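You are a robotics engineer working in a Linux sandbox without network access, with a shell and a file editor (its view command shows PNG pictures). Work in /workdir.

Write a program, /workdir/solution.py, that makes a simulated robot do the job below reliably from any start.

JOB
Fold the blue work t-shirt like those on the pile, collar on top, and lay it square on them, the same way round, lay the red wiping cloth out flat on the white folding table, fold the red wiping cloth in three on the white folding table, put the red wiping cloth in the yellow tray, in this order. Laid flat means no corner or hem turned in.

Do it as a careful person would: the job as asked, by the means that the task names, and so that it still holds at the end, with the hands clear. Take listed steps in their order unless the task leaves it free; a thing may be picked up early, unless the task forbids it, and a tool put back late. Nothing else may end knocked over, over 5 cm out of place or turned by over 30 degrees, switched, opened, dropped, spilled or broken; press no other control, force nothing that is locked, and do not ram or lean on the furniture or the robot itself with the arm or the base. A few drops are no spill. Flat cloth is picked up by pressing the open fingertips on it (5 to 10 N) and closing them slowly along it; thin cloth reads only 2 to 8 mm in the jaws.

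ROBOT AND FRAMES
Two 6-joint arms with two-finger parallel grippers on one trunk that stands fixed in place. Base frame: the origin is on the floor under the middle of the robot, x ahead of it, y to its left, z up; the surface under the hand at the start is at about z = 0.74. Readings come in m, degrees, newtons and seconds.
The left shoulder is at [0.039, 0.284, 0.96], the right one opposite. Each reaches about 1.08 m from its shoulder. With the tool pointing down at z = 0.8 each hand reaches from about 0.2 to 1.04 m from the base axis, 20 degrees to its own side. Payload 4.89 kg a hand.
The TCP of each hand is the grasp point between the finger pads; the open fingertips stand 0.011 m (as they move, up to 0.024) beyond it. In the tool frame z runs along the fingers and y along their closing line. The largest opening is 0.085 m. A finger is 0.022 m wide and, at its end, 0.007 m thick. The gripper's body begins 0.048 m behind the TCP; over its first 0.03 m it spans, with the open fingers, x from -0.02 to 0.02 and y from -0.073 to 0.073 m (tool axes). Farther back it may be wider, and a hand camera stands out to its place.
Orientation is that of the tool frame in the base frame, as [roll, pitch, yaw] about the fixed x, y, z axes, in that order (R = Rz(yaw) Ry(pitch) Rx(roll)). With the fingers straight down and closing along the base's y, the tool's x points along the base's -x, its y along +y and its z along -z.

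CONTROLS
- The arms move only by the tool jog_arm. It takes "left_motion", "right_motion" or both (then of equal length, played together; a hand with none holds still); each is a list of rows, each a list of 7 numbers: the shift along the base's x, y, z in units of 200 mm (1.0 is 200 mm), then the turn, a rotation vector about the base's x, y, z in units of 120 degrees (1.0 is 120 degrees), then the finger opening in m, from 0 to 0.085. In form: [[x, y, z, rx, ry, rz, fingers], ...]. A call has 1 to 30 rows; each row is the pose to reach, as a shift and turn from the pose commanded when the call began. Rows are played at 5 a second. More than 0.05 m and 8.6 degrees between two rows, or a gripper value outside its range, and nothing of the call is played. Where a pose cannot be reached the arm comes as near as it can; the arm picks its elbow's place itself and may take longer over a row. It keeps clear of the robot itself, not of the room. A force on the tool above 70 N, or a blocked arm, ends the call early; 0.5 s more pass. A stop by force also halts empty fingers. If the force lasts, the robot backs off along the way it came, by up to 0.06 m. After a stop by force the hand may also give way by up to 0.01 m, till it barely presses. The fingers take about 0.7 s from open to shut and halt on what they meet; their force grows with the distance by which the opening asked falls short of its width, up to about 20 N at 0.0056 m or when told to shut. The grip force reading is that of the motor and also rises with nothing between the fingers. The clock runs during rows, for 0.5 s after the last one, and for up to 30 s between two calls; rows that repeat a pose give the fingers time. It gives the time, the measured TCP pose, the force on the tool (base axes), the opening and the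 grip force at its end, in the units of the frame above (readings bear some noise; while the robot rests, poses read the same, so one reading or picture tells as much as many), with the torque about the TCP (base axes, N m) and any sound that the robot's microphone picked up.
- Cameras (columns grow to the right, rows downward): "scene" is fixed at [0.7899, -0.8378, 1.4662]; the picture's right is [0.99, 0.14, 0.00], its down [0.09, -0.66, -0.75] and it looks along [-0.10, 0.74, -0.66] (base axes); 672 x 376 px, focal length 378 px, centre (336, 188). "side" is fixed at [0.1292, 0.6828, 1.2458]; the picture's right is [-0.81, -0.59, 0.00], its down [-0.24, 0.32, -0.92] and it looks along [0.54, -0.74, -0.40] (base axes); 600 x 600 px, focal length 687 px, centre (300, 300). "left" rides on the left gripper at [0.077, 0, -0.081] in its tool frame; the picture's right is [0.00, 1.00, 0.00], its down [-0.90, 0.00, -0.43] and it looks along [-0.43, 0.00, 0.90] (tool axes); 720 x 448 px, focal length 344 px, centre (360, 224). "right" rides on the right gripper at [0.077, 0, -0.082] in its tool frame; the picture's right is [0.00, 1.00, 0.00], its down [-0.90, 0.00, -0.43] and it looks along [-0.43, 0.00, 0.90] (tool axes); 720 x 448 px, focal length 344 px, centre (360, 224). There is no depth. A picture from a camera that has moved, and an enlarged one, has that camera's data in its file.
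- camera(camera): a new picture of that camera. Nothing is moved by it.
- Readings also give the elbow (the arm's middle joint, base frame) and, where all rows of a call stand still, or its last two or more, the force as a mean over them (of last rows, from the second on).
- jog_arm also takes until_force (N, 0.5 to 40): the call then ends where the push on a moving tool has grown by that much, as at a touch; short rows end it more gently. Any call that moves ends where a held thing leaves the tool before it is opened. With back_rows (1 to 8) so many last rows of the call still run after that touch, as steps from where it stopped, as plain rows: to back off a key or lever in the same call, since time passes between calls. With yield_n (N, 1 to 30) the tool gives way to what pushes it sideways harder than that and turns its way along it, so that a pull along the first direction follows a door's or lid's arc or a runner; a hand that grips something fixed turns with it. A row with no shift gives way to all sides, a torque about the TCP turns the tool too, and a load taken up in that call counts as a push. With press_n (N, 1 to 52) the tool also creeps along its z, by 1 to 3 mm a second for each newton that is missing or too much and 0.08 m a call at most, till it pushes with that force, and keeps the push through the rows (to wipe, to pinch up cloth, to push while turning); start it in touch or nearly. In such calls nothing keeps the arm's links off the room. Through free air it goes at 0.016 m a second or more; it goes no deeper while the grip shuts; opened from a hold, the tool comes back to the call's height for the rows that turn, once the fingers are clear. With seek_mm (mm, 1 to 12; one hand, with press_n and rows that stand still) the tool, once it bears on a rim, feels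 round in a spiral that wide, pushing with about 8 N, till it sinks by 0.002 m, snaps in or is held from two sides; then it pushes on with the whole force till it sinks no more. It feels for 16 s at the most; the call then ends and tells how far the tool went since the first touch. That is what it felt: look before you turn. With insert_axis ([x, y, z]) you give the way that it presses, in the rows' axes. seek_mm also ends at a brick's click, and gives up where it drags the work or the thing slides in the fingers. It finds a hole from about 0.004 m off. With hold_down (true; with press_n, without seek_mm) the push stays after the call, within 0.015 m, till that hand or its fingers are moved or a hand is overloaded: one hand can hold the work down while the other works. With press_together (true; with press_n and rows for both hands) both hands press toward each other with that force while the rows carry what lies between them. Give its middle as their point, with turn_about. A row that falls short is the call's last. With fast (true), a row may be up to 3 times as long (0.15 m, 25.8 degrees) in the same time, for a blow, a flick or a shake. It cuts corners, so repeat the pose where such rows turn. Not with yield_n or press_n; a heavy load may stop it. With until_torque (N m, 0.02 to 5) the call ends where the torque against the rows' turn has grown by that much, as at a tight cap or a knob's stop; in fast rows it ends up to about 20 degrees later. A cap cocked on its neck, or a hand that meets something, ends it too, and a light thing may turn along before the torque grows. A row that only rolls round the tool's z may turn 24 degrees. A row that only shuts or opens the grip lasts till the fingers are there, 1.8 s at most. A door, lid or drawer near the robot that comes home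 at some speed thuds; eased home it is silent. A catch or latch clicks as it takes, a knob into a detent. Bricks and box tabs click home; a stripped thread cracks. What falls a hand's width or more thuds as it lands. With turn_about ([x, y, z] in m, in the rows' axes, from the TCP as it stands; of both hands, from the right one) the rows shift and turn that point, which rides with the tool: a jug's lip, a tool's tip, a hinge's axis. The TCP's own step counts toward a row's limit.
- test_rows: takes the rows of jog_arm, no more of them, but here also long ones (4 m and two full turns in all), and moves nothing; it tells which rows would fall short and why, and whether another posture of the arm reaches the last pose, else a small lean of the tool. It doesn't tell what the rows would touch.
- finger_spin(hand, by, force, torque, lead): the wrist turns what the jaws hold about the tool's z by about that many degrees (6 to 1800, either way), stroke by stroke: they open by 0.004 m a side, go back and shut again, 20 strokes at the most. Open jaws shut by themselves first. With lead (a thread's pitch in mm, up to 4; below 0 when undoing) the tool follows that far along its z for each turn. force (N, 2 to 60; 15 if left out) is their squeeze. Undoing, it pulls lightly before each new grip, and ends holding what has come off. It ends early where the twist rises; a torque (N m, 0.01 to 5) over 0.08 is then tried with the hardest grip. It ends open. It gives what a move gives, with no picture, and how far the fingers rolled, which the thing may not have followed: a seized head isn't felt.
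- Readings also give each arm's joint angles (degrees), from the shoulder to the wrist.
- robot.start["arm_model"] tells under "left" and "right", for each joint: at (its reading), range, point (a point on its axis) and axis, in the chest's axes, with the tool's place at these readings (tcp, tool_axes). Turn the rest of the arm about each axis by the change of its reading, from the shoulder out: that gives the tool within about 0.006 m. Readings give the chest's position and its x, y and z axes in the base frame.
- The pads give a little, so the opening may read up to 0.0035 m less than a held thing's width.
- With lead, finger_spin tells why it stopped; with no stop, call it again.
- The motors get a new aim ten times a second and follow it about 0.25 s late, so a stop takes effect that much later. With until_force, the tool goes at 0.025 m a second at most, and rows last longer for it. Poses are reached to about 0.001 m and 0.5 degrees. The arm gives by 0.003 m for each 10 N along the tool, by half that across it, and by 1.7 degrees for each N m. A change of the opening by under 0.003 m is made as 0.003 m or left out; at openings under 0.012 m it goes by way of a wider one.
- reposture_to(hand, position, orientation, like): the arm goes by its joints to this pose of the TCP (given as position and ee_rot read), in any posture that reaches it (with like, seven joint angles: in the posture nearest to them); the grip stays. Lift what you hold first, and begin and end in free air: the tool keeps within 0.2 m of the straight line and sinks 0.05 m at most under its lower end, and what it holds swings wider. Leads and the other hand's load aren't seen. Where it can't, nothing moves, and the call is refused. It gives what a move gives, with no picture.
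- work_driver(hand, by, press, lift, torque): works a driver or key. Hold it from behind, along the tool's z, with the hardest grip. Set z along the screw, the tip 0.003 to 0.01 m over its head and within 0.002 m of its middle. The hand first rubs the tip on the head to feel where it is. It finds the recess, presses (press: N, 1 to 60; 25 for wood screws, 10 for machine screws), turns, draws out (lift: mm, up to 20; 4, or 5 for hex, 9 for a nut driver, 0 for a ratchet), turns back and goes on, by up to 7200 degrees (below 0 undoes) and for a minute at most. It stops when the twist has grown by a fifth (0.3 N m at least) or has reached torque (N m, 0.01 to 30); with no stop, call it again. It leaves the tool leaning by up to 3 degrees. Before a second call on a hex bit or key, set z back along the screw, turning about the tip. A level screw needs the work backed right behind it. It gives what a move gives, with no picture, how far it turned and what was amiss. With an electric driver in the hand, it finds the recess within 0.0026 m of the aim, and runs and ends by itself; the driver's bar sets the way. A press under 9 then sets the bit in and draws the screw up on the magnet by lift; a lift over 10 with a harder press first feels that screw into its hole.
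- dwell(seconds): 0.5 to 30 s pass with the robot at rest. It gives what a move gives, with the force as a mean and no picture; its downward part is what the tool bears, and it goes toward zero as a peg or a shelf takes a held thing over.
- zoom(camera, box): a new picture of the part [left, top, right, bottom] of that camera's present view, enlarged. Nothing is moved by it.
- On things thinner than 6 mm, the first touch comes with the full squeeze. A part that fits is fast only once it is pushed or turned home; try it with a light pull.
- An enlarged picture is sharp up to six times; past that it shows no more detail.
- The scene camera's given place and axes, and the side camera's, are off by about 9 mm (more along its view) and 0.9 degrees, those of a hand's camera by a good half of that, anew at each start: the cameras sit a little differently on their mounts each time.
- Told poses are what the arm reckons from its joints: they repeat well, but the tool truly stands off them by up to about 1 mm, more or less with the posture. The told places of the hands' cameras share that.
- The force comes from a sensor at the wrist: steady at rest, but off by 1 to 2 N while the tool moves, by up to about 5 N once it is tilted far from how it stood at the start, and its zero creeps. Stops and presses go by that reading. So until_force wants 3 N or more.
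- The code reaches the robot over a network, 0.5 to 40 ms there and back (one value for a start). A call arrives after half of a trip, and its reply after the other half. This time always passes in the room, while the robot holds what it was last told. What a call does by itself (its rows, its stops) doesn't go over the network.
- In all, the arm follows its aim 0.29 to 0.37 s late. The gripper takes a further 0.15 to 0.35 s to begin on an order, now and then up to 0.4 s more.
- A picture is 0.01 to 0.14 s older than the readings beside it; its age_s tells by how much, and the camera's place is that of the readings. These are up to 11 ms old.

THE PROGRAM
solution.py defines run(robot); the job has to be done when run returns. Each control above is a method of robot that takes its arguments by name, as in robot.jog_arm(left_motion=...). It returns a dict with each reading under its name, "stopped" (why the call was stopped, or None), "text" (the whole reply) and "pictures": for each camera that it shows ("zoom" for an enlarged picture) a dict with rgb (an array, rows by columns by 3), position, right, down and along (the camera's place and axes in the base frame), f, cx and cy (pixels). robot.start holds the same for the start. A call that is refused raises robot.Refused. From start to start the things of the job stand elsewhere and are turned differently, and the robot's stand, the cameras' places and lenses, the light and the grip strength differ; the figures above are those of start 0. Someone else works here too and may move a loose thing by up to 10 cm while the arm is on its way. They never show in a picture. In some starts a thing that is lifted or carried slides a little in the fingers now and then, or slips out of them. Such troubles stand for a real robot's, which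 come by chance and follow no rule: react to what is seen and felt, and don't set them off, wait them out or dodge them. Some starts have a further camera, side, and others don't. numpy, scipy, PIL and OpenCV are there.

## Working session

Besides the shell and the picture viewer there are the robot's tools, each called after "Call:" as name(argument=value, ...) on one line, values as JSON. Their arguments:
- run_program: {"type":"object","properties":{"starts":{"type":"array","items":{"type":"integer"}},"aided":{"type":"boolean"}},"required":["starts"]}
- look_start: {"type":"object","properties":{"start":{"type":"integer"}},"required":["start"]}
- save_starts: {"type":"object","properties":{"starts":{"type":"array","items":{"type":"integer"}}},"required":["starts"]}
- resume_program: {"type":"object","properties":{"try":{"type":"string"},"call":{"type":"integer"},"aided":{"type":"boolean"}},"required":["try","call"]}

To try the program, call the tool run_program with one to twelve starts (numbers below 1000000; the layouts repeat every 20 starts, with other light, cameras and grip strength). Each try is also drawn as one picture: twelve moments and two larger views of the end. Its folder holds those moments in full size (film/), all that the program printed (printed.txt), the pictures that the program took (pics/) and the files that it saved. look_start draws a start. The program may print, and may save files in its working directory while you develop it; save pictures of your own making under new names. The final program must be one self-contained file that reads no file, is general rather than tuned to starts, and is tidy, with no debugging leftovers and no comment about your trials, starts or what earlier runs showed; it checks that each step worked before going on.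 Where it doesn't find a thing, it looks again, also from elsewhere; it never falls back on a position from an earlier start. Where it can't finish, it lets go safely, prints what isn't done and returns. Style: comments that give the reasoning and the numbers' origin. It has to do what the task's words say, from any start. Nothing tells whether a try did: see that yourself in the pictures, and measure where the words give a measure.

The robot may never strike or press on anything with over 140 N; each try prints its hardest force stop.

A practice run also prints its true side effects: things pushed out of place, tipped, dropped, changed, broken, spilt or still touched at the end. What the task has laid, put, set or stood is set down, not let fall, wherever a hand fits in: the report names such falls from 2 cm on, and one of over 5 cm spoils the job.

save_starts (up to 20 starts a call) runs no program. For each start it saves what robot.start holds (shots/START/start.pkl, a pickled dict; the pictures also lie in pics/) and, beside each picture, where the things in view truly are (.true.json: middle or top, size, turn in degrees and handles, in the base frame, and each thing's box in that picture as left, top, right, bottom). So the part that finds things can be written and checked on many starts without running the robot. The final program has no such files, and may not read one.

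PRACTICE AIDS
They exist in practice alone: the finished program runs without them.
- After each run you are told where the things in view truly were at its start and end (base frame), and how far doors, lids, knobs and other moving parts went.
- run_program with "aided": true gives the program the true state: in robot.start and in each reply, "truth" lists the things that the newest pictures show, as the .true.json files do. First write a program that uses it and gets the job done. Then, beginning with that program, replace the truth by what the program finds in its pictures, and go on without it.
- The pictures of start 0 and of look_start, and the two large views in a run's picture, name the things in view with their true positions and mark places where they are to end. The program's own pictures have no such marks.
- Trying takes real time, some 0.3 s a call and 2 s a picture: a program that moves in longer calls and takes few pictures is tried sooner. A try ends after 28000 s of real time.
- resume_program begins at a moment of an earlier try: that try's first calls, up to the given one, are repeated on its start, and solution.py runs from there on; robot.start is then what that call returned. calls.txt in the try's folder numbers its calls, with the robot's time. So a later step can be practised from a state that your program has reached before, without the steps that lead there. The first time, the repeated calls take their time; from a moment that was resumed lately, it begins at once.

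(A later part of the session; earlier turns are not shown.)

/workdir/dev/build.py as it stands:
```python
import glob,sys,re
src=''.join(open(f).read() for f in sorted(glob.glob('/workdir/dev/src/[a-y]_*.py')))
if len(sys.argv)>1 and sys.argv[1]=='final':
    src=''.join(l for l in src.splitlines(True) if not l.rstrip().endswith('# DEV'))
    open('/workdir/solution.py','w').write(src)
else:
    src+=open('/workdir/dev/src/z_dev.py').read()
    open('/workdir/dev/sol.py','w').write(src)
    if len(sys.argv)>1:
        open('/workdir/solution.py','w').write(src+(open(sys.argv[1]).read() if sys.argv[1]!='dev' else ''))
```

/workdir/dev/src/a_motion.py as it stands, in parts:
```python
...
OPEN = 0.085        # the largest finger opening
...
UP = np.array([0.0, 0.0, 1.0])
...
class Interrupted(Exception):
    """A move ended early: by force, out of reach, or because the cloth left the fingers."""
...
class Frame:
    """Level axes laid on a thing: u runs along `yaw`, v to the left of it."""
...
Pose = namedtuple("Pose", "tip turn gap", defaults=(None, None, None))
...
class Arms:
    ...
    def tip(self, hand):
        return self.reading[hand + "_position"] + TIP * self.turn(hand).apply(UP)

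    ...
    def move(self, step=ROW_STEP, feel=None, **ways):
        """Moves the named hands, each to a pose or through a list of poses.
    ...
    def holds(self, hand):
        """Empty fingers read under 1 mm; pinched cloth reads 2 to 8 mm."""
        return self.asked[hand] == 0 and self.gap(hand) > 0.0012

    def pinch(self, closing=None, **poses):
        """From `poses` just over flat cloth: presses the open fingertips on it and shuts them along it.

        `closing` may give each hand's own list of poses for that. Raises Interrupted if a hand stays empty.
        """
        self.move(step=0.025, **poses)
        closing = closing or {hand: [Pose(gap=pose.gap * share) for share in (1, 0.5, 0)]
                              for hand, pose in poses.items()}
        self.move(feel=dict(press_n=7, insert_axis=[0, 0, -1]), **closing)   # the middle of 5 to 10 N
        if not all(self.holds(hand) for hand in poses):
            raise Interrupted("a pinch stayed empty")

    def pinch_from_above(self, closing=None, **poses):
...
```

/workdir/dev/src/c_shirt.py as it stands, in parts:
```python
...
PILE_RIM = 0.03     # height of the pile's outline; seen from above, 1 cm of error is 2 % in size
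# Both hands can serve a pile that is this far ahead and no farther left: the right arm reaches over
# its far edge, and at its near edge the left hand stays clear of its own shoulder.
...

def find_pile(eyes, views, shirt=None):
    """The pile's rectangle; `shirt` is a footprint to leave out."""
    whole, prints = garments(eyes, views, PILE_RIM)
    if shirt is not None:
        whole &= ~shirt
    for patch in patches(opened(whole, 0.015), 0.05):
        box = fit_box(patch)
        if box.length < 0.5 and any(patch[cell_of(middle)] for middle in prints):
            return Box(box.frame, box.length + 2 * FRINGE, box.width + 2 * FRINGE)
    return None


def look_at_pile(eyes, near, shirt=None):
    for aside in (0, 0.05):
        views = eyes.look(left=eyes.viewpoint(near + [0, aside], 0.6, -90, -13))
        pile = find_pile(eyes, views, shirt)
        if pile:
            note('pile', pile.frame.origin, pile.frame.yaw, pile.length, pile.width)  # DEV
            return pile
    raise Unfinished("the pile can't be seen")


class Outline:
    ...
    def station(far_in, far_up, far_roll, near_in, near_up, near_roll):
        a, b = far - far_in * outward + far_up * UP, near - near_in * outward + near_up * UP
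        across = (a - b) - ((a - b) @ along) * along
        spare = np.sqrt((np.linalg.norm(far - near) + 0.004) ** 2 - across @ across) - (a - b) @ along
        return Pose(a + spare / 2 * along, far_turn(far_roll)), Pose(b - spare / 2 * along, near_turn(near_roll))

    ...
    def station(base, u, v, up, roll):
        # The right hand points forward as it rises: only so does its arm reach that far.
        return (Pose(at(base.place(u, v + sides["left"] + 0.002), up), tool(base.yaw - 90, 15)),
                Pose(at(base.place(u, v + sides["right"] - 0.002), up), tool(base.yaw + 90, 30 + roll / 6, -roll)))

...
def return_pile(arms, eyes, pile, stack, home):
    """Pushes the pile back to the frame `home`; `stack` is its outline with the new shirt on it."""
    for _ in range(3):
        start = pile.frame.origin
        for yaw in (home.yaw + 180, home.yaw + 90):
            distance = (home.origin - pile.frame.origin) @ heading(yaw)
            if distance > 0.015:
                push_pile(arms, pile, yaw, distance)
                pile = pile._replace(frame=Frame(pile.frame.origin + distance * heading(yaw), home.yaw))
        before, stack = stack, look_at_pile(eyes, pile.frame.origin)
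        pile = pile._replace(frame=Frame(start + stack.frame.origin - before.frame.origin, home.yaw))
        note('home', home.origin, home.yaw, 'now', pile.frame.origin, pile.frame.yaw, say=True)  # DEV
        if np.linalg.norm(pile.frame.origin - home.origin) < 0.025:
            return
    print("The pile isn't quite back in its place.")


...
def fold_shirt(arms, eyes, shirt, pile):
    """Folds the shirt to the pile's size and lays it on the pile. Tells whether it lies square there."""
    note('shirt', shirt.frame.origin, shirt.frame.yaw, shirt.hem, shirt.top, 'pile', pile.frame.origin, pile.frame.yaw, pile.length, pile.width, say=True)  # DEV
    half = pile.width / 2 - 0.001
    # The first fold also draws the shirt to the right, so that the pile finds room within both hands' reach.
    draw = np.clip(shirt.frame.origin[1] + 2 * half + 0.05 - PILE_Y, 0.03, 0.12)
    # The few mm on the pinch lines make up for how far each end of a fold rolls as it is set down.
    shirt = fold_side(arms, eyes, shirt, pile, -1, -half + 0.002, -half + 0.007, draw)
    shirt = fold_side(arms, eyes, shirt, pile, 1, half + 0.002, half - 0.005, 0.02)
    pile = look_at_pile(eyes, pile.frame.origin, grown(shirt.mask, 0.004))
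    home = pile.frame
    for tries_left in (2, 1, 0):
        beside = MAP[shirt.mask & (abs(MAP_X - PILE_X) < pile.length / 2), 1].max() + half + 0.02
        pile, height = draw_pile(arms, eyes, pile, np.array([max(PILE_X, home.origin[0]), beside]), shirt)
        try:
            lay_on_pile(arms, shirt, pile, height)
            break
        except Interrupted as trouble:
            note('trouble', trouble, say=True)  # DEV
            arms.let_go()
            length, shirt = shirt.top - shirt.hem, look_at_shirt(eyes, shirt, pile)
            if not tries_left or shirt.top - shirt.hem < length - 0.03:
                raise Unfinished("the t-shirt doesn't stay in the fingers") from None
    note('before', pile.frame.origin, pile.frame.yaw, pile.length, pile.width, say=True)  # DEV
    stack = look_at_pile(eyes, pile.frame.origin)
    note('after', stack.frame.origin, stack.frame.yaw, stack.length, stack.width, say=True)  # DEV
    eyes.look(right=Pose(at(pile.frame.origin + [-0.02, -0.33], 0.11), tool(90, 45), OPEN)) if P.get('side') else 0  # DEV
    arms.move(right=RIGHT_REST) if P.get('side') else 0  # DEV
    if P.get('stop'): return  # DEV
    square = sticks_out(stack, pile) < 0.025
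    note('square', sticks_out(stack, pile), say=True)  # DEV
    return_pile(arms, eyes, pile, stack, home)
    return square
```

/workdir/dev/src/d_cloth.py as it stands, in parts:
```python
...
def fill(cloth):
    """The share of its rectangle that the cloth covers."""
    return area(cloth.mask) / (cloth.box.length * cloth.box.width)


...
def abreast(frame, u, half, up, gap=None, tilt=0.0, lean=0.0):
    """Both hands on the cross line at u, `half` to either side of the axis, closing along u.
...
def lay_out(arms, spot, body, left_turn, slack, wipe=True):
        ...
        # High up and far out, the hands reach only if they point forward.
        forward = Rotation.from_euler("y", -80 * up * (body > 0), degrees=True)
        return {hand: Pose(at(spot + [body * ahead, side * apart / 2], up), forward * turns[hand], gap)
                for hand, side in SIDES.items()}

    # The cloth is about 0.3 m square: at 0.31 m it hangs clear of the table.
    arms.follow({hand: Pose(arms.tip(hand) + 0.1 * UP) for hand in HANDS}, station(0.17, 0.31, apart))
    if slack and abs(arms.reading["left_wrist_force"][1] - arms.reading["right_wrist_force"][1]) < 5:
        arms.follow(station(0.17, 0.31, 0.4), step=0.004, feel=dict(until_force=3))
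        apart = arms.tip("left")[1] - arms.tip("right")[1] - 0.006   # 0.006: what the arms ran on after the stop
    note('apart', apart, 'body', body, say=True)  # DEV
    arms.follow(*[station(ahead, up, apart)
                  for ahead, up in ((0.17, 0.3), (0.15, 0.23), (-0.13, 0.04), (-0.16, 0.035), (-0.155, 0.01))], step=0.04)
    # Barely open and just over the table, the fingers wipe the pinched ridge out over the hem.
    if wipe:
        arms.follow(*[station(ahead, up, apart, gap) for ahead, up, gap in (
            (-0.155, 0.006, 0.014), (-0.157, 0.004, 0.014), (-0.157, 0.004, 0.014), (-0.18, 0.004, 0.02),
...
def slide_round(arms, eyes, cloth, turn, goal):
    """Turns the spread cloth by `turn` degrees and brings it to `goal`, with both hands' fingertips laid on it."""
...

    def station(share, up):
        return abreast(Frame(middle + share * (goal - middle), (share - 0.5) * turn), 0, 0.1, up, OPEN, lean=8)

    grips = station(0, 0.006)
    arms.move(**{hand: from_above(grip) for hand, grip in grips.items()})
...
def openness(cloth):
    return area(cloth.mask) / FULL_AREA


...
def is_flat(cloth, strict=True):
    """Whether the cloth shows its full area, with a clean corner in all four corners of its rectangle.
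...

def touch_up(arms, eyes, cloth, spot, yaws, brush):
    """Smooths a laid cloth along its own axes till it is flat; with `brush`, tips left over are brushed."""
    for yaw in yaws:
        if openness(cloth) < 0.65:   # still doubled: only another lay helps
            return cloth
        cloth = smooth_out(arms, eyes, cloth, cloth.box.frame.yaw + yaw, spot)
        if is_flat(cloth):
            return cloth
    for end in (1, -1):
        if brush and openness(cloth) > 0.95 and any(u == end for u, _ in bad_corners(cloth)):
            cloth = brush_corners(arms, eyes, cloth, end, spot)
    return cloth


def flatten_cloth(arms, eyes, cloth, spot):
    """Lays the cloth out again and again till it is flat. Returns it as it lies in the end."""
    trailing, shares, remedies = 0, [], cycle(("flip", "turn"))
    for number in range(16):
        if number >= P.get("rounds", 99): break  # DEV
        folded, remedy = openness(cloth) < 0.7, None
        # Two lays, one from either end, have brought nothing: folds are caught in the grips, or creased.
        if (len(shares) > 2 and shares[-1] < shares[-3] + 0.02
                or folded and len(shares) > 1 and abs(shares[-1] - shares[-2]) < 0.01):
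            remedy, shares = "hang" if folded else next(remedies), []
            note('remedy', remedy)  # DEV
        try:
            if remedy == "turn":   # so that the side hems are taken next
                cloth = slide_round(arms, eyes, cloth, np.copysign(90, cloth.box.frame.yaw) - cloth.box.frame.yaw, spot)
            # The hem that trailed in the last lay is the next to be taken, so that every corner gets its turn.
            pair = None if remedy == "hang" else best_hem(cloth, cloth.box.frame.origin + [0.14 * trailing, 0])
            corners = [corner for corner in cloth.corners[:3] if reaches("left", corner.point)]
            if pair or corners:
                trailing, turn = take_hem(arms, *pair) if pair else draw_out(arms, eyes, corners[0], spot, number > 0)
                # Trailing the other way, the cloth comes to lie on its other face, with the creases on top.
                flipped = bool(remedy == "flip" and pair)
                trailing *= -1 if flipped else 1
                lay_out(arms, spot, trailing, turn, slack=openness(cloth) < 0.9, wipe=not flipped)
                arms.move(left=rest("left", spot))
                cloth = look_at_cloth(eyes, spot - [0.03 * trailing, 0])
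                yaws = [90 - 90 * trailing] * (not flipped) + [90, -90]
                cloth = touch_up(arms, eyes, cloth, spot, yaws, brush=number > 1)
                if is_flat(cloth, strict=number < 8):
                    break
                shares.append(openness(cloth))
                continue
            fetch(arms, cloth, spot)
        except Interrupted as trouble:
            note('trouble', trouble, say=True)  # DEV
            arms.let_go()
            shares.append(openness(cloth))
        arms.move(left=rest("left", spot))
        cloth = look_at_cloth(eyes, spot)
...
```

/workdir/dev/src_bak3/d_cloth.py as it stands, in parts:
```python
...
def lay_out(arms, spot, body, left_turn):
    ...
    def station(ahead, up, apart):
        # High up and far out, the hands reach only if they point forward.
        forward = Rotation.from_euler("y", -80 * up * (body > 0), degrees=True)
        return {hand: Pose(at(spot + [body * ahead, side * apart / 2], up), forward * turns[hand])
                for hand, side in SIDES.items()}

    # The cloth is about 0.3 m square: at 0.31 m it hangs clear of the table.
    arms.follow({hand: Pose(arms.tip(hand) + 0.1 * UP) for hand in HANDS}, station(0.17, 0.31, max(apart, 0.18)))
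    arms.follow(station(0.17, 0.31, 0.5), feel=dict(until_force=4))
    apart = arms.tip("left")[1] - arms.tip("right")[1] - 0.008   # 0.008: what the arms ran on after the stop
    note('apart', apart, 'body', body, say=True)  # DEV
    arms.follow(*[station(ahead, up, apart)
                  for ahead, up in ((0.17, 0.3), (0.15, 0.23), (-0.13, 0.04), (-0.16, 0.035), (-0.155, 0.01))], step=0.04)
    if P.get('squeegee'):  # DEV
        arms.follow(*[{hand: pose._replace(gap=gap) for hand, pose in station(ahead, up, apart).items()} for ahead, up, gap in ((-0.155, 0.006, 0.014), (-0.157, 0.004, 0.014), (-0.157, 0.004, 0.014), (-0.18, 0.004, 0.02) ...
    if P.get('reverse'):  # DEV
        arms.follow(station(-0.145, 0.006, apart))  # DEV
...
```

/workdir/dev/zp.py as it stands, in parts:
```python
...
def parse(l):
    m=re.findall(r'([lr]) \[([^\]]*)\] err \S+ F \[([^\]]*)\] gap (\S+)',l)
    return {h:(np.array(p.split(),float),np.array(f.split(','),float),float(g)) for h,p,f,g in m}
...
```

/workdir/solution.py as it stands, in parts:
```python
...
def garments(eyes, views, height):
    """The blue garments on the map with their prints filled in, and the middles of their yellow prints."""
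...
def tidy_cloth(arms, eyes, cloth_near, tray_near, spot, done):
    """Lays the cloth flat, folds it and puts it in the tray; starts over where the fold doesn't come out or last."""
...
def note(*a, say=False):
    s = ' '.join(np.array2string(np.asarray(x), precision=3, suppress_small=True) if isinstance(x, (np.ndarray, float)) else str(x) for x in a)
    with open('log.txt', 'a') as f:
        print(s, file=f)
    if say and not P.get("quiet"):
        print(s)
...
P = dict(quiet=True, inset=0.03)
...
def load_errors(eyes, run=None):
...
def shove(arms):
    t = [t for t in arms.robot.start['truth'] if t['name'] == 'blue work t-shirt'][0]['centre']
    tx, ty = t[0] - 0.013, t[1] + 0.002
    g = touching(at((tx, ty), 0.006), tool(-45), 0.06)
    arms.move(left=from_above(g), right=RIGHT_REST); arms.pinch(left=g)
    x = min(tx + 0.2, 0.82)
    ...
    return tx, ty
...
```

```bash
cd /workdir/dev; cp -r src src_bak5; python3 - <<'E'
import re
def sub(f,a,b,n=1):
    s=open('src/'+f).read(); assert s.count(a)==n,(f,a,s.count(a)); open('src/'+f,'w').write(s.replace(a,b))
sub('a_motion.py','''        `closing` may give each hand's own list of poses for that. Raises Interrupted if a hand stays empty.
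        """
        self.move(step=0.025, **poses)
        closing = closing or {hand: [Pose(gap=pose.gap * share) for share in (1, 0.5, 0)]
                              for hand, pose in poses.items()}
        self.move(feel=dict(press_n=7, insert_axis=[0, 0, -1]), **closing)   # the middle of 5 to 10 N
        if not all(self.holds(hand) for hand in poses):
            raise Interrupted("a pinch stayed empty")
''','''        `closing` may give each hand's own list of poses for that. A hand that stays empty tries once
        more; then Interrupted is raised.
        """
        closing = closing or {hand: [Pose(gap=pose.gap * share) for share in (1, 0.5, 0)]
                              for hand, pose in poses.items()}
        for again in (False, True):
            if again:
                note('trouble empty, again', list(poses))  # DEV
                self.move(**{hand: [Pose(self.tip(hand) + 0.015 * UP)] + [Pose(gap=pose.gap)] * 3
                             for hand, pose in poses.items()})
            self.move(step=0.025, **poses)
            self.move(feel=dict(press_n=7, insert_axis=[0, 0, -1]),   # the middle of 5 to 10 N
                      **{hand: closing[hand] for hand in poses})
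            poses = {hand: pose for hand, pose in poses.items() if not self.holds(hand)}
            if not poses:
                return
        raise Interrupted("a pinch stayed empty")
''')
sub('c_shirt.py','''def find_pile(eyes, views, shirt=None):
    """The pile's rectangle; `shirt` is a footprint to leave out."""
    whole, prints = garments(eyes, views, PILE_RIM)''','''def find_pile(eyes, views, shirt=None, rim=PILE_RIM):
    """The pile's rectangle; `shirt` is a footprint to leave out."""
    whole, prints = garments(eyes, views, rim)''')
sub('c_shirt.py','''def look_at_pile(eyes, near, shirt=None):''','''def look_at_pile(eyes, near, shirt=None, rim=PILE_RIM):''')
sub('c_shirt.py','''find_pile(eyes, views, shirt)
        if pile:''','''find_pile(eyes, views, shirt, rim)
        if pile:''')
sub('c_shirt.py','''look_at_pile(eyes, pile.frame.origin)
        pile = pile._replace''','''look_at_pile(eyes, pile.frame.origin, rim=STACK_RIM)
        pile = pile._replace''')
sub('c_shirt.py','''    stack = look_at_pile(eyes, pile.frame.origin)
''','''    stack = look_at_pile(eyes, pile.frame.origin, rim=STACK_RIM)
''')
sub('c_shirt.py','''# Both hands can serve''','''STACK_RIM = 0.05    # and with the new shirt on it
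# Both hands can serve''')
sub('c_shirt.py','-half + 0.002, -half + 0.007, draw','-half + 0.005, -half + 0.0095, draw')
sub('c_shirt.py','half + 0.002, half - 0.005, 0.02','half, half - 0.005, 0.02')
sub('d_cloth.py','feel=dict(until_force=3))','feel=dict(until_force=4))')
sub('d_cloth.py','''        if number >= P.get("rounds", 99): break  # DEV
        folded, remedy = openness(cloth) < 0.7, None
        # Two lays, one from either end, have brought nothing: folds are caught in the grips, or creased.
        if (len(shares) > 2 and shares[-1] < shares[-3] + 0.02
                or folded and len(shares) > 1 and abs(shares[-1] - shares[-2]) < 0.01):
            remedy, shares = "hang" if folded else next(remedies), []
            note('remedy', remedy)  # DEV
        try:
            if remedy == "turn":   # so that the side hems are taken next
                cloth = slide_round(arms, eyes, cloth, np.copysign(90, cloth.box.frame.yaw) - cloth.box.frame.yaw, spot)
''','''        if number >= P.get("rounds", 99): break  # DEV
        if is_flat(cloth, strict=number <= 8):
            break
        folded, remedy = openness(cloth) < 0.7, None
        # Two lays, one from either end, have brought nothing: folds are caught in the grips, or creased.
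        if (len(shares) > 2 and shares[-1] < shares[-3] + 0.02
                or folded and len(shares) > 1 and abs(shares[-1] - shares[-2]) < 0.01):
            remedy, shares = "hang" if folded else next(remedies), []
        elif has_lengthwise_fold(cloth):
            remedy = "turn"
        note('remedy', remedy) if remedy else 0  # DEV
        try:
            if remedy == "turn":   # so that the side hems are taken next
                cloth = slide_round(arms, eyes, cloth, np.copysign(90, cloth.box.frame.yaw) - cloth.box.frame.yaw, spot)
                trailing = 0
''')
sub('d_cloth.py','''                if is_flat(cloth, strict=number < 8):
                    break
''','')
sub('d_cloth.py','''def touch_up(''','''def has_lengthwise_fold(cloth):
    """Whether the cloth has its whole length ahead but is too narrow: either end hem holds the fold then."""
    return fill(cloth) > 0.7 and cloth.box.length > 0.275 and cloth.box.width < 0.25


def touch_up(''')
sub('d_cloth.py','''    def station(share, up):
        return abreast(Frame(middle + share * (goal - middle), (share - 0.5) * turn), 0, 0.1, up, OPEN, lean=8)
''','''    def station(share, up):
        # The cloth slips a little, so the hands turn 7 % farther.
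        return abreast(Frame(middle + share * (goal - middle), (share - 0.5) * turn * 1.07), 0, 0.1, up, OPEN, lean=8)
''')
E
cat > e3.py <<'E'

@guarded
def run(arms, eyes):
    load_errors(eyes)
    tx,ty=shove(arms)
    spot = np.array([max(0.55,tx-0.067), np.clip(0,ty-0.15,ty+0.05)])
    done = set()
    P.update(rounds=8, redo=0)
    tidy_cloth(arms, eyes, np.array([tx-0.12, ty-0.37]), np.array([tx+0.16, ty-0.53]), spot, done)
    print(len(done))
E
python3 build.py e3.py; python3 -c "import ast;ast.parse(open('/workdir/solution.py').read())"
```

```text
(no output)
```

Call:
run_program(starts=[200,201,202,211,24,14,35,33,21,13,30,32], aided=true)

```text
start 200: the program ran to its end; ended at 247 s after 104 calls; force stops 0; side effects: none; picture: runs/081_start200/film.png
truly, at the start (base frame, m): blue work t-shirt middle [0.668, 0.21, 0.742], its own corners (two of the hem, then the upper outer ends) [[0.301, 0.459, 0.742], [0.301, -0.039, 0.742], [0.85, -0.152, 0.741], [0.85, 0.572, 0.741]], the middle of its top edge [0.982, 0.21, 0.742], 100% lying open; red wiping cloth middle [0.533, -0.16, 0.756], its own corners [[0.472, -0.106, 0.741], [0.426, -0.196, 0.741], [0.664, -0.199, 0.741], [0.529, -0.052, 0.741]], 34% lying open; white folding table top [0.655, 0.212, 0.74], turned 90.0 degrees; wiper tray top [0.839, -0.328, 0.744], turned -83.0 degrees; yellow tray middle [0.839, -0.328, 0.755], turned -83.0 degrees
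truly, at the end (base frame, m): blue work t-shirt middle [0.771, 0.605, 0.777], its own corners (two of the hem, then the upper outer ends) [[0.785, 0.575, 0.742], [0.86, 0.673, 0.754], [0.854, 0.626, 0.741], [0.786, 0.71, 0.741]], the middle of its top edge [0.862, 0.634, 0.765], 17% lying open; red wiping cloth middle [0.835, -0.317, 0.754], its own corners [[0.719, -0.363, 0.745], [0.956, -0.374, 0.746], [0.958, -0.267, 0.752], [0.702, -0.296, 0.748]], 31% lying open; white folding table top [0.655, 0.212, 0.74], turned 90.0 degrees; wiper tray top [0.833, -0.331, 0.744], turned -84.0 degrees; folded blue t-shirt middle [0.494, 0.646, 0.769], turned -87.0 degrees; folded blue t-shirt middle [0.499, 0.653, 0.75], turned -90.0 degrees
2

start 201: the program ran to its end; ended at 186 s after 74 calls; force stops 0; side effects: none; picture: runs/081_start201/film.png
truly, at the start (base frame, m): blue work t-shirt middle [0.618, 0.11, 0.742], its own corners (two of the hem, then the upper outer ends) [[0.251, 0.359, 0.742], [0.251, -0.139, 0.742], [0.801, -0.252, 0.741], [0.8, 0.472, 0.741]], the middle of its top edge [0.931, 0.11, 0.742], 100% lying open; red wiping cloth middle [0.483, -0.259, 0.756], its own corners [[0.422, -0.206, 0.741], [0.376, -0.296, 0.741], [0.614, -0.299, 0.741], [0.479, -0.152, 0.741]], 34% lying open; white folding table top [0.605, 0.113, 0.74], turned 90.0 degrees; wiper tray top [0.688, -0.457, 0.744], turned -86.0 degrees; yellow tray middle [0.688, -0.457, 0.755], turned -86.0 degrees; green lead middle [0.471, -0.66, 0.743]
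truly, at the end (base frame, m): blue work t-shirt middle [0.806, 0.517, 0.781], its own corners (two of the hem, then the upper outer ends) [[0.777, 0.492, 0.741], [0.839, 0.555, 0.742], [0.838, 0.539, 0.743], [0.731, 0.625, 0.741]], the middle of its top edge [0.874, 0.498, 0.755], 13% lying open; red wiping cloth middle [0.685, -0.457, 0.747], its own corners [[0.555, -0.525, 0.745], [0.818, -0.508, 0.746], [0.813, -0.404, 0.749], [0.549, -0.419, 0.749]], 39% lying open; white folding table top [0.605, 0.113, 0.74], turned 90.0 degrees; wiper tray top [0.688, -0.458, 0.744], turned -86.0 degrees; folded blue t-shirt middle [0.45, 0.558, 0.769], turned -89.0 degrees; folded blue t-shirt middle [0.456, 0.564, 0.75], turned -92.0 degrees; yellow tray middle [0.688, -0.458, 0.755], turned -86.0 degrees
3

start 202: the program ran to its end; ended at 195 s after 82 calls; force stops 0; side effects: none; picture: runs/081_start202/film.png
truly, at the start (base frame, m): blue work t-shirt middle [0.618, 0.16, 0.742], its own corners (two of the hem, then the upper outer ends) [[0.251, 0.409, 0.742], [0.251, -0.089, 0.742], [0.8, -0.202, 0.741], [0.8, 0.522, 0.741]], the middle of its top edge [0.932, 0.16, 0.742], 100% lying open; red wiping cloth middle [0.482, -0.21, 0.757], its own corners [[0.422, -0.155, 0.741], [0.376, -0.246, 0.741], [0.614, -0.257, 0.773], [0.478, -0.1, 0.741]], 33% lying open; white folding table top [0.605, 0.162, 0.74], turned 90.0 degrees; wiper tray top [0.755, -0.345, 0.744], turned -90.0 degrees; yellow tray middle [0.755, -0.345, 0.755], turned -90.0 degrees; green lead middle [0.471, -0.61, 0.743]; green plug middle [0.361, -0.578, 0.747], turned 90.0 degrees
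truly, at the end (base frame, m): blue work t-shirt middle [0.809, 0.571, 0.784], its own corners (two of the hem, then the upper outer ends) [[0.747, 0.513, 0.741], [0.822, 0.619, 0.741], [0.83, 0.534, 0.741], [0.745, 0.662, 0.741]], the middle of its top edge [0.919, 0.573, 0.745], 13% lying open; red wiping cloth middle [0.755, -0.341, 0.747], its own corners [[0.621, -0.398, 0.745], [0.885, -0.402, 0.747], [0.886, -0.294, 0.755], [0.625, -0.29, 0.745]], 38% lying open; white folding table top [0.605, 0.162, 0.74], turned 90.0 degrees; wiper tray top [0.755, -0.348, 0.744], turned -90.0 degrees; folded blue t-shirt middle [0.446, 0.554, 0.769], turned -87.0 degrees; folded blue t-shirt middle [0.451, 0.561, 0.75], turned -90.0 degrees; yellow tray middle [0.755, -0.348, 0.755], turned -90.0 degrees
3

start 211: the program ran to its end; ended at 259 s after 117 calls; force stops 0; side effects: none; picture: runs/081_start211/film.png
truly, at the start (base frame, m): blue work t-shirt middle [0.568, 0.16, 0.742], its own corners (two of the hem, then the upper outer ends) [[0.201, 0.409, 0.742], [0.201, -0.089, 0.742], [0.75, -0.202, 0.741], [0.75, 0.522, 0.741]], the middle of its top edge [0.882, 0.16, 0.742], 100% lying open; red wiping cloth middle [0.433, -0.21, 0.756], its own corners [[0.372, -0.156, 0.741], [0.326, -0.246, 0.741], [0.564, -0.249, 0.741], [0.429, -0.102, 0.741]], 34% lying open; white folding table top [0.555, 0.162, 0.74], turned 90.0 degrees; wiper tray top [0.735, -0.417, 0.744], turned -94.0 degrees; yellow tray middle [0.735, -0.417, 0.755], turned -94.0 degrees; green lead middle [0.421, -0.61, 0.743]
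truly, at the end (base frame, m): blue work t-shirt middle [0.76, 0.558, 0.782], its own corners (two of the hem, then the upper outer ends) [[0.72, 0.538, 0.741], [0.809, 0.622, 0.741], [0.815, 0.554, 0.741], [0.726, 0.704, 0.741]], the middle of its top edge [0.834, 0.58, 0.742], 13% lying open; red wiping cloth middle [0.723, -0.413, 0.751], its own corners [[0.588, -0.459, 0.745], [0.853, -0.467, 0.746], [0.855, -0.376, 0.753], [0.602, -0.361, 0.76]], 34% lying open; white folding table top [0.555, 0.162, 0.74], turned 90.0 degrees; wiper tray top [0.729, -0.419, 0.744], turned -94.0 degrees; folded blue t-shirt middle [0.4, 0.606, 0.769], turned -87.0 degrees; folded blue t-shirt middle [0.406, 0.613, 0.75], turned -89.0 degrees; yellow tray middle [0.729, -0.419, 0.755], turned -94.0 degrees
3

start 24: the program ran to its end; ended at 256 s after 109 calls; force stops 0; side effects: none; picture: runs/081_start24/film.png
truly, at the start (base frame, m): blue work t-shirt middle [0.618, 0.16, 0.742], its own corners (two of the hem, then the upper outer ends) [[0.251, 0.409, 0.742], [0.251, -0.089, 0.742], [0.801, -0.202, 0.741], [0.8, 0.522, 0.741]], the middle of its top edge [0.931, 0.16, 0.742], 100% lying open; red wiping cloth middle [0.482, -0.21, 0.757], its own corners [[0.422, -0.155, 0.741], [0.376, -0.246, 0.741], [0.614, -0.257, 0.773], [0.478, -0.1, 0.741]], 33% lying open; white folding table top [0.605, 0.163, 0.74], turned 90.0 degrees; wiper tray top [0.755, -0.345, 0.744], turned -90.0 degrees; yellow tray middle [0.755, -0.345, 0.755], turned -90.0 degrees; green lead middle [0.471, -0.61, 0.743]; green plug middle [0.361, -0.578, 0.747], turned 90.0 degrees
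truly, at the end (base frame, m): blue work t-shirt middle [0.81, 0.559, 0.783], its own corners (two of the hem, then the upper outer ends) [[0.758, 0.548, 0.741], [0.829, 0.685, 0.746], [0.84, 0.588, 0.741], [0.748, 0.698, 0.741]], the middle of its top edge [0.864, 0.553, 0.751], 13% lying open; red wiping cloth middle [0.759, -0.343, 0.75], its own corners [[0.894, -0.298, 0.764], [0.635, -0.304, 0.773], [0.62, -0.379, 0.745], [0.878, -0.387, 0.745]], 33% lying open; white folding table top [0.605, 0.163, 0.74], turned 90.0 degrees; wiper tray top [0.756, -0.345, 0.744], turned -90.0 degrees; folded blue t-shirt middle [0.448, 0.61, 0.769], turned -91.0 degrees; folded blue t-shirt middle [0.454, 0.616, 0.75], turned -93.0 degrees; yellow tray middle [0.756, -0.345, 0.755], turned -90.0 degrees
3

start 14: the program ran to its end; ended at 323 s after 138 calls; force stops 0; side effects: none; picture: runs/081_start14/film.png
truly, at the start (base frame, m): blue work t-shirt middle [0.718, 0.16, 0.742], its own corners (two of the hem, then the upper outer ends) [[0.351, 0.409, 0.742], [0.351, -0.089, 0.742], [0.901, -0.202, 0.741], [0.9, 0.522, 0.741]], the middle of its top edge [1.031, 0.16, 0.742], 100% lying open; red wiping cloth middle [0.583, -0.209, 0.756], its own corners [[0.522, -0.156, 0.741], [0.476, -0.246, 0.741], [0.714, -0.249, 0.741], [0.579, -0.102, 0.741]], 34% lying open; white folding table top [0.705, 0.163, 0.74], turned 90.0 degrees; wiper tray top [0.883, -0.418, 0.744], turned 87.0 degrees; yellow tray middle [0.883, -0.418, 0.755], turned 87.0 degrees; green lead middle [0.571, -0.61, 0.743]; green plug middle [0.461, -0.578, 0.747], turned 90.0 degrees; folded blue t-shirt middle [0.555, 0.613, 0.769], turned -89.0 degrees
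truly, at the end (base frame, m): blue work t-shirt middle [0.825, 0.559, 0.786], its own corners (two of the hem, then the upper outer ends) [[0.789, 0.525, 0.742], [0.86, 0.623, 0.742], [0.852, 0.587, 0.745], [0.769, 0.679, 0.743]], the middle of its top edge [0.884, 0.542, 0.745], 13% lying open; red wiping cloth middle [0.879, -0.419, 0.747], its own corners [[0.742, -0.468, 0.748], [0.994, -0.484, 0.758], [1.012, -0.378, 0.748], [0.764, -0.367, 0.771]], 39% lying open; white folding table top [0.705, 0.163, 0.74], turned 90.0 degrees; wiper tray top [0.874, -0.42, 0.744], turned 86.0 degrees; folded blue t-shirt middle [0.555, 0.613, 0.769], turned -89.0 degrees; folded blue t-shirt middle [0.56, 0.619, 0.75], turned -92.0 degrees
3

start 35: the program ran to its end; ended at 238 s after 98 calls; force stops 0; side effects: none; picture: runs/081_start35/film.png
truly, at the start (base frame, m): blue work t-shirt middle [0.668, 0.21, 0.742], its own corners (two of the hem, then the upper outer ends) [[0.301, 0.459, 0.742], [0.301, -0.039, 0.742], [0.851, -0.152, 0.741], [0.85, 0.572, 0.741]], the middle of its top edge [0.981, 0.21, 0.742], 100% lying open; red wiping cloth middle [0.533, -0.159, 0.756], its own corners [[0.472, -0.106, 0.741], [0.426, -0.196, 0.741], [0.664, -0.199, 0.741], [0.529, -0.052, 0.741]], 34% lying open; white folding table top [0.655, 0.213, 0.74], turned 90.0 degrees; wiper tray top [0.847, -0.373, 0.744], turned 18.0 degrees; green lead middle [0.521, -0.56, 0.743]; green plug middle [0.411, -0.528, 0.747], turned 90.0 degrees; yellow tray middle [0.847, -0.373, 0.755], turned 18.0 degrees; green plug middle [0.411, -0.592, 0.747], turned 90.0 degrees
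truly, at the end (base frame, m): blue work t-shirt middle [0.829, 0.615, 0.781], its own corners (two of the hem, then the upper outer ends) [[0.749, 0.667, 0.741], [0.781, 0.592, 0.743], [0.91, 0.591, 0.741], [0.839, 0.711, 0.741]], the middle of its top edge [0.894, 0.666, 0.749], 14% lying open; red wiping cloth middle [0.855, -0.365, 0.752], its own corners [[0.771, -0.253, 0.745], [0.846, -0.505, 0.745], [0.936, -0.471, 0.755], [0.857, -0.23, 0.75]], 32% lying open; white folding table top [0.655, 0.213, 0.74], turned 90.0 degrees; wiper tray top [0.848, -0.372, 0.744], turned 19.0 degrees; folded blue t-shirt middle [0.514, 0.665, 0.769], turned -89.0 degrees; folded blue t-shirt middle [0.52, 0.671, 0.75], turned -92.0 degrees
3

start 33: the program ran to its end; ended at 772 s after 374 calls; force stops 0; side effects: none; picture: runs/081_start33/film.png
truly, at the start (base frame, m): blue work t-shirt middle [0.568, 0.11, 0.742], its own corners (two of the hem, then the upper outer ends) [[0.201, 0.359, 0.742], [0.201, -0.139, 0.742], [0.751, -0.252, 0.741], [0.75, 0.472, 0.741]], the middle of its top edge [0.881, 0.11, 0.742], 100% lying open; red wiping cloth middle [0.433, -0.259, 0.756], its own corners [[0.372, -0.206, 0.741], [0.326, -0.296, 0.741], [0.564, -0.299, 0.741], [0.429, -0.152, 0.741]], 34% lying open; white folding table top [0.555, 0.113, 0.74], turned 90.0 degrees; wiper tray top [0.774, -0.465, 0.744], turned -177.0 degrees; yellow tray middle [0.774, -0.465, 0.755], turned -177.0 degrees; green lead middle [0.421, -0.66, 0.743]; green plug middle [0.311, -0.628, 0.747], turned 90.0 degrees
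truly, at the end (base frame, m): blue work t-shirt middle [0.737, 0.502, 0.771], its own corners (two of the hem, then the upper outer ends) [[0.647, 0.445, 0.745], [0.713, 0.402, 0.744], [0.782, 0.454, 0.747], [0.725, 0.605, 0.741]], the middle of its top edge [0.845, 0.57, 0.744], 25% lying open; red wiping cloth middle [0.808, -0.509, 0.747], its own corners [[0.853, -0.376, 0.751], [0.857, -0.638, 0.745], [0.786, -0.643, 0.745], [0.765, -0.394, 0.745]], 33% lying open; white folding table top [0.555, 0.113, 0.74], turned 90.0 degrees; wiper tray top [0.803, -0.507, 0.744], turned -180.0 degrees; folded blue t-shirt middle [0.379, 0.543, 0.769], turned -89.0 degrees; folded blue t-shirt middle [0.385, 0.549, 0.75], turned -92.0 degrees
2

start 21: the program ran to its end; ended at 443 s after 183 calls; force stops 0; side effects: none; picture: runs/081_start21/film.png
truly, at the start (base frame, m): blue work t-shirt middle [0.618, 0.11, 0.742], its own corners (two of the hem, then the upper outer ends) [[0.251, 0.359, 0.742], [0.251, -0.139, 0.742], [0.8, -0.252, 0.741], [0.8, 0.472, 0.741]], the middle of its top edge [0.932, 0.11, 0.742], 100% lying open; red wiping cloth middle [0.483, -0.26, 0.756], its own corners [[0.422, -0.206, 0.741], [0.376, -0.296, 0.741], [0.614, -0.299, 0.741], [0.479, -0.152, 0.741]], 34% lying open; white folding table top [0.605, 0.112, 0.74], turned 90.0 degrees; wiper tray top [0.688, -0.458, 0.744], turned -86.0 degrees; yellow tray middle [0.688, -0.458, 0.755], turned -86.0 degrees; green lead middle [0.471, -0.66, 0.743]; green plug middle [0.361, -0.628, 0.747], turned 90.0 degrees
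truly, at the end (base frame, m): blue work t-shirt middle [0.807, 0.506, 0.778], its own corners (two of the hem, then the upper outer ends) [[0.708, 0.452, 0.744], [0.758, 0.421, 0.755], [0.853, 0.474, 0.775], [0.744, 0.55, 0.741]], the middle of its top edge [0.905, 0.552, 0.756], 23% lying open; red wiping cloth middle [0.695, -0.451, 0.75], its own corners [[0.575, -0.522, 0.745], [0.832, -0.489, 0.747], [0.811, -0.397, 0.779], [0.562, -0.413, 0.751]], 36% lying open; white folding table top [0.605, 0.112, 0.74], turned 90.0 degrees; wiper tray top [0.688, -0.46, 0.744], turned -86.0 degrees; folded blue t-shirt middle [0.45, 0.558, 0.769], turned -89.0 degrees; folded blue t-shirt middle [0.456, 0.564, 0.75], turned -92.0 degrees; yellow tray middle [0.688, -0.46, 0.755], turned -86.0 degrees
3

start 13: the program ran to its end; ended at 253 s after 108 calls; force stops 0; side effects: none; picture: runs/081_start13/film.png
truly, at the start (base frame, m): blue work t-shirt middle [0.568, 0.11, 0.742], its own corners (two of the hem, then the upper outer ends) [[0.201, 0.359, 0.742], [0.201, -0.139, 0.742], [0.75, -0.252, 0.741], [0.75, 0.472, 0.741]], the middle of its top edge [0.882, 0.11, 0.742], 100% lying open; red wiping cloth middle [0.433, -0.26, 0.756], its own corners [[0.372, -0.206, 0.741], [0.326, -0.296, 0.741], [0.564, -0.299, 0.741], [0.429, -0.152, 0.741]], 34% lying open; white folding table top [0.555, 0.112, 0.74], turned 90.0 degrees; wiper tray top [0.774, -0.466, 0.744], turned -177.0 degrees; yellow tray middle [0.774, -0.466, 0.755], turned -177.0 degrees
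truly, at the end (base frame, m): blue work t-shirt middle [0.759, 0.514, 0.783], its own corners (two of the hem, then the upper outer ends) [[0.662, 0.507, 0.741], [0.803, 0.554, 0.745], [0.809, 0.486, 0.741], [0.725, 0.611, 0.741]], the middle of its top edge [0.817, 0.524, 0.743], 13% lying open; red wiping cloth middle [0.787, -0.466, 0.747], its own corners [[0.712, -0.341, 0.745], [0.741, -0.603, 0.745], [0.846, -0.587, 0.749], [0.817, -0.328, 0.746]], 40% lying open; white folding table top [0.555, 0.112, 0.74], turned 90.0 degrees; wiper tray top [0.776, -0.466, 0.744], turned -176.0 degrees; folded blue t-shirt middle [0.379, 0.543, 0.769], turned -89.0 degrees; folded blue t-shirt middle [0.385, 0.549, 0.75], turned -92.0 degrees; yellow tray middle [0.776, -0.466, 0.755], turned -176.0 degrees
3

start 30: the program ran to its end; ended at 242 s after 103 calls; force stops 0; side effects: none; picture: runs/081_start30/film.png
truly, at the start (base frame, m): blue work t-shirt middle [0.668, 0.16, 0.742], its own corners (two of the hem, then the upper outer ends) [[0.301, 0.409, 0.742], [0.301, -0.089, 0.742], [0.85, -0.202, 0.741], [0.85, 0.522, 0.741]], the middle of its top edge [0.982, 0.16, 0.742], 100% lying open; red wiping cloth middle [0.532, -0.21, 0.757], its own corners [[0.472, -0.155, 0.741], [0.426, -0.246, 0.741], [0.664, -0.257, 0.773], [0.528, -0.1, 0.741]], 33% lying open; white folding table top [0.655, 0.162, 0.74], turned 90.0 degrees; wiper tray top [0.805, -0.345, 0.744], turned -90.0 degrees; yellow tray middle [0.805, -0.345, 0.755], turned -90.0 degrees; green lead middle [0.521, -0.61, 0.743]; green plug middle [0.411, -0.578, 0.747], turned 90.0 degrees; green plug middle [0.411, -0.642, 0.747], turned 90.0 degrees
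truly, at the end (base frame, m): blue work t-shirt middle [0.769, 0.558, 0.775], its own corners (two of the hem, then the upper outer ends) [[0.78, 0.547, 0.741], [0.848, 0.624, 0.742], [0.852, 0.572, 0.741], [0.784, 0.69, 0.741]], the middle of its top edge [0.899, 0.542, 0.759], 17% lying open; red wiping cloth middle [0.812, -0.342, 0.749], its own corners [[0.938, -0.3, 0.75], [0.679, -0.299, 0.75], [0.688, -0.404, 0.745], [0.938, -0.36, 0.745]], 36% lying open; white folding table top [0.655, 0.162, 0.74], turned 90.0 degrees; wiper tray top [0.806, -0.346, 0.744], turned -90.0 degrees; folded blue t-shirt middle [0.49, 0.573, 0.769], turned -86.0 degrees; folded blue t-shirt middle [0.495, 0.58, 0.75], turned -88.0 degrees
3

start 32: the program ran to its end; ended at 639 s after 298 calls; force stops 0; side effects: none; picture: runs/081_start32/film.png
truly, at the start (base frame, m): blue work t-shirt middle [0.718, 0.21, 0.742], its own corners (two of the hem, then the upper outer ends) [[0.351, 0.459, 0.742], [0.351, -0.039, 0.742], [0.9, -0.152, 0.741], [0.9, 0.572, 0.741]], the middle of its top edge [1.032, 0.21, 0.742], 100% lying open; red wiping cloth middle [0.582, -0.16, 0.757], its own corners [[0.522, -0.105, 0.741], [0.476, -0.196, 0.741], [0.714, -0.207, 0.773], [0.578, -0.05, 0.741]], 33% lying open; white folding table top [0.705, 0.212, 0.74], turned 90.0 degrees; wiper tray top [0.855, -0.295, 0.744], turned -90.0 degrees; yellow tray middle [0.855, -0.295, 0.755], turned -90.0 degrees; green plug middle [0.461, -0.528, 0.747], turned 90.0 degrees; green lead middle [0.571, -0.56, 0.743]
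truly, at the end (base frame, m): blue work t-shirt middle [0.824, 0.625, 0.785], its own corners (two of the hem, then the upper outer ends) [[0.787, 0.59, 0.741], [0.868, 0.671, 0.742], [0.865, 0.635, 0.741], [0.756, 0.743, 0.741]], the middle of its top edge [0.883, 0.63, 0.751], 12% lying open; red wiping cloth middle [0.858, -0.301, 0.748], its own corners [[0.991, -0.354, 0.745], [0.738, -0.366, 0.758], [0.726, -0.257, 0.748], [0.958, -0.264, 0.773]], 39% lying open; white folding table top [0.705, 0.212, 0.74], turned 90.0 degrees; wiper tray top [0.856, -0.306, 0.744], turned -88.0 degrees; folded blue t-shirt middle [0.539, 0.655, 0.769], turned -90.0 degrees; folded blue t-shirt middle [0.545, 0.661, 0.75], turned -93.0 degrees
3
```

```bash
cd /workdir; python3 dev/cl.py runs/081_*; cd dev; python3 build.py; python3 strips.py 6 ../runs/081_*; tail -32 ../runs/081_start33/log.txt | cut -c1-220 | grep -v TRUTH
```

```text
start13 246 L-19 636 S 695 S 744c2.2(15) S 747c2.4(14) L+18 754c1.6(8) S 752c1.9(8) R0 751c1.3(11) 285f97 285f97 g6/7 g6/7 270f96
start14 249 L-18 664 S 676 S 683 S 678 L+16 651 S 675 S 750c2.5(24) S 752c1.6(24) L-18 724 S 766c2.0(10) R2 758c2.3(11) 287f98 288f98 g7/7 g7/6 277f96
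start200 244 L-17 699 S 738c1.5(12) S 745c1.2(12) S 745c1.2(10) L+17 755c1.3(6) S 755c1.8(5) R0 750c1.5(9) 283f98 283f97 g13/8 g6/8 212f82
start201 247 L-20 653 S 678 S 751c2.1(6) 287f98 287f97 g7/7 g6/6 274f96
start202 242 488 L-14 757c1.1(8) S 760c1.0(6) R-11 758c1.1(7) 288f96 288f96 g7/6 g6/6 274f96
start21 245 L-17 432 <turn> R86 468 L+20 427 <hang> 299f71 L+30 294f51 L+27 323 L-21 596 S 635 S 615 S 627 L+20 706 S 746c2.2(10) S 747c2.3(7) R-88 749c2.1(7) 284f96 284f95 g6/4 g6/4 251f90
start211 244 L-19 692 S 734c4.3(16) S 735c4.2(16) S 742c2.7(14) L+18 743c1.8(10) S 746c1.8(8) S 747c2.0(11) R9 748c1.9(8) 281f95 281f96 g7/6 g7/5 238f90
start24 242 299 L+19 492 L-21 671 S 745c1.7(12) S 747c2.0(10) R87 741c1.7(12) R8 743c2.0(10) 256f92 256f92 g6/4 g5/4 231f92
start30 242 322 L-15 472 <turn> R86 465 L-20 711 S 762c1.4(11) R88 761c1.1(8) 289f97 288f96 g8/8 g7/7 249f91
start32 242 342 L+22 426 L-21 694 S 695 S 695 S 703 251f68 L+26 308 <hang> 305 L+20 550 S 639 S 653 S 665 L-20 718 S 740c4.1(38) S 738c4.4(37) S 741c3.4(37) B-1 747c5.4(31) L-20 743c3.0(41) S 749c4.0(42) S 744c3.3(30) S 747c4.1(30) B1 747c3.7(29) B-1 751c5.4(32) L+20 724 S 743c3.8(27) S 742c4.5(27) S 746c3.8(37) B1 752c4.5(15) B-1 759c1.0(12) R-75 750c1.4(13) 289f97 290f97 g8/7 g6/6 268f95
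start33 248 L-17 588 S 660 S 661 S 704 L+18 766c3.5(12) S 768c3.5(12) S 768c3.5(12) S 768c3.4(12) L-17 667 S 668 S 668 S 674 <flip> L-18 669 S 669 S 670 L+17 736c4.5(23) S 736c4.6(24) S 737c4.5(24) S 737c4.6(23) B-1 767c2.8(12) L-18 703 S 721 S 720 S 723 L+18 668 S 668 S 668 S 702 <turn> R90 700 L+18 754c5.9(22) S 769c3.6(13) S 769c4.4(13) S 761c11.5(20) B1 772c3.8(12) B-1 769c3.8(10) R-82 744c4.0(24) R-16 760c3.0(11) R-6 764c2.8(8) 290f97 290f97 g8/9 g8/8 230f94
start35 246 L-17 592 S 627 S 710 S 707 L+17 749c1.5(5) S 748c1.7(6) 278f97 279f97 g7/8 g6/4 226f92
716.4 real   2 rows  2 r [ 0.706 -0.51   0.753] err 0.000 F [0.1, 0.0, -0.1] gap 0.0029   
720.8 real   9 rows 19 r [ 0.534 -0.101  0.753] err 0.000 F [0.6, -0.5, -0.4] gap 0.0029   
722.9 real   3 rows  5 r [ 0.534 -0.101  0.854] err 0.001 F [-0.6, -0.7, -1.4] gap 0.0260   
725.3 real   3 rows  9 r [ 0.638 -0.095  1.161] err 0.001 F [-0.5, -0.2, -0.8] gap 0.0851   
tray [ 0.628 -0.101] 90. 0.348 0.19
727.6 real   3 rows  7 r [0.465 0.087 1.156] err 0.001 F [-1.0, -0.4, -0.1] gap 0.0851   
cloth [0.439 0.054] area 0.0290 box 2.5 0.112 0.269 fill 0.967 shade 0 corners 0.6 0.6 2.0
732.4 real   5 rows 20 l [0.467 0.149 0.771] err 0.000 F [0.1, 0.8, 1.5] gap 0.0640 r [ 0.475 -0.04   0.771] err 0.001 F [-0.8, -0.4, -0.9] gap 0.0640   
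733.5 real   3 rows  2 l [0.467 0.15  0.74 ] err 0.001 F [0.6, 1.3, 1.4] gap 0.0640 r [ 0.476 -0.039  0.74 ] err 0.001 F [-0.5, -0.6, 0.0] gap 0.0640   
738.5 real  24 rows 11 l [0.468 0.149 0.741] err 0.001 F [1.8, 1.0, 5.9] gap 0.0077 r [ 0.477 -0.038  0.742] err 0.002 F [0.5, 0.0, 6.4] gap 0.0092 {'press_n': 7, 'insert_axis': [0, 0, -1]}  
gaps 0.008 0.009
742.2 real  15 rows 15 l [ 0.567 -0.006  0.905] err 0.003 F [0.2, 0.9, 1.8] gap 0.0077 r [ 0.567 -0.197  0.905] err 0.004 F [0.0, 1.0, -0.2] gap 0.0077   
gaps 0.008 0.008
745.2 real  11 rows 12 l [ 0.645 -0.005  0.756] err 0.001 F [0.1, 0.0, 1.6] gap 0.0077 r [ 0.645 -0.196  0.757] err 0.001 F [0.3, 0.9, 2.7] gap 0.0079   
747.0 real   5 rows  6 l [ 0.659 -0.006  0.749] err 0.001 F [1.1, 1.4, 2.3] gap 0.0656 r [ 0.659 -0.197  0.748] err 0.001 F [-0.1, 0.0, -0.5] gap 0.0651   
748.3 real   1 rows  3 l [ 0.659 -0.006  0.849] err 0.001 F [0.2, 1.0, 1.0] gap 0.0656 r [ 0.659 -0.197  0.848] err 0.000 F [-0.7, -0.2, -1.0] gap 0.0651   
750.9 real   1 rows 10 l [0.5  0.34 0.99] err 0.000 F [0.8, 1.3, 1.2] gap 0.0851   
754.8 real   2 rows 16 r [ 0.637 -0.096  1.16 ] err 0.000 F [-0.4, -0.5, -0.5] gap 0.0851   
tray [ 0.628 -0.101] 90. 0.348 0.19
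757.9 real   2 rows 11 r [ 0.535 -0.101  0.783] err 0.001 F [0.1, -0.3, -0.1] gap 0.0264   
759.7 real   1 rows  1 r [ 0.535 -0.101  0.754] err 0.001 F [-0.3, 0.5, -0.3] gap 0.0264 {'until_force': 5}  
761.4 real   2 rows  2 r [ 0.535 -0.101  0.754] err 0.000 F [-0.4, 0.3, -0.6] gap 0.0029   
765.8 real   6 rows 19 r [ 0.71  -0.508  0.754] err 0.000 F [-1.6, 0.7, -0.3] gap 0.0029   
767.8 real   2 rows  5 r [ 0.71  -0.508  0.854] err 0.000 F [-1.1, -0.3, -0.7] gap 0.0260   
771.1 real   2 rows 13 r [ 0.737 -0.501  1.171] err 0.001 F [-0.2, -0.7, -1.0] gap 0.0851   
tray [ 0.803 -0.51 ] 90. 0.35 0.196
772.4 real   3 rows  2 r [ 0.737 -0.502  1.171] err 0.001 F [0.1, -0.5, 0.0] gap 0.0851   
cloth [ 0.809 -0.51 ] area 0.0230 box 0.5 0.091 0.266 fill 0.945 shade 0 corners
errors {'left': [-0.0011, -0.00586, -0.00272, -0.00475, 0.00692, 0.00174], 'right': [0.00287, -0.00226, -0.0039, 0.00946, -0.00287, -0.00361]}
```

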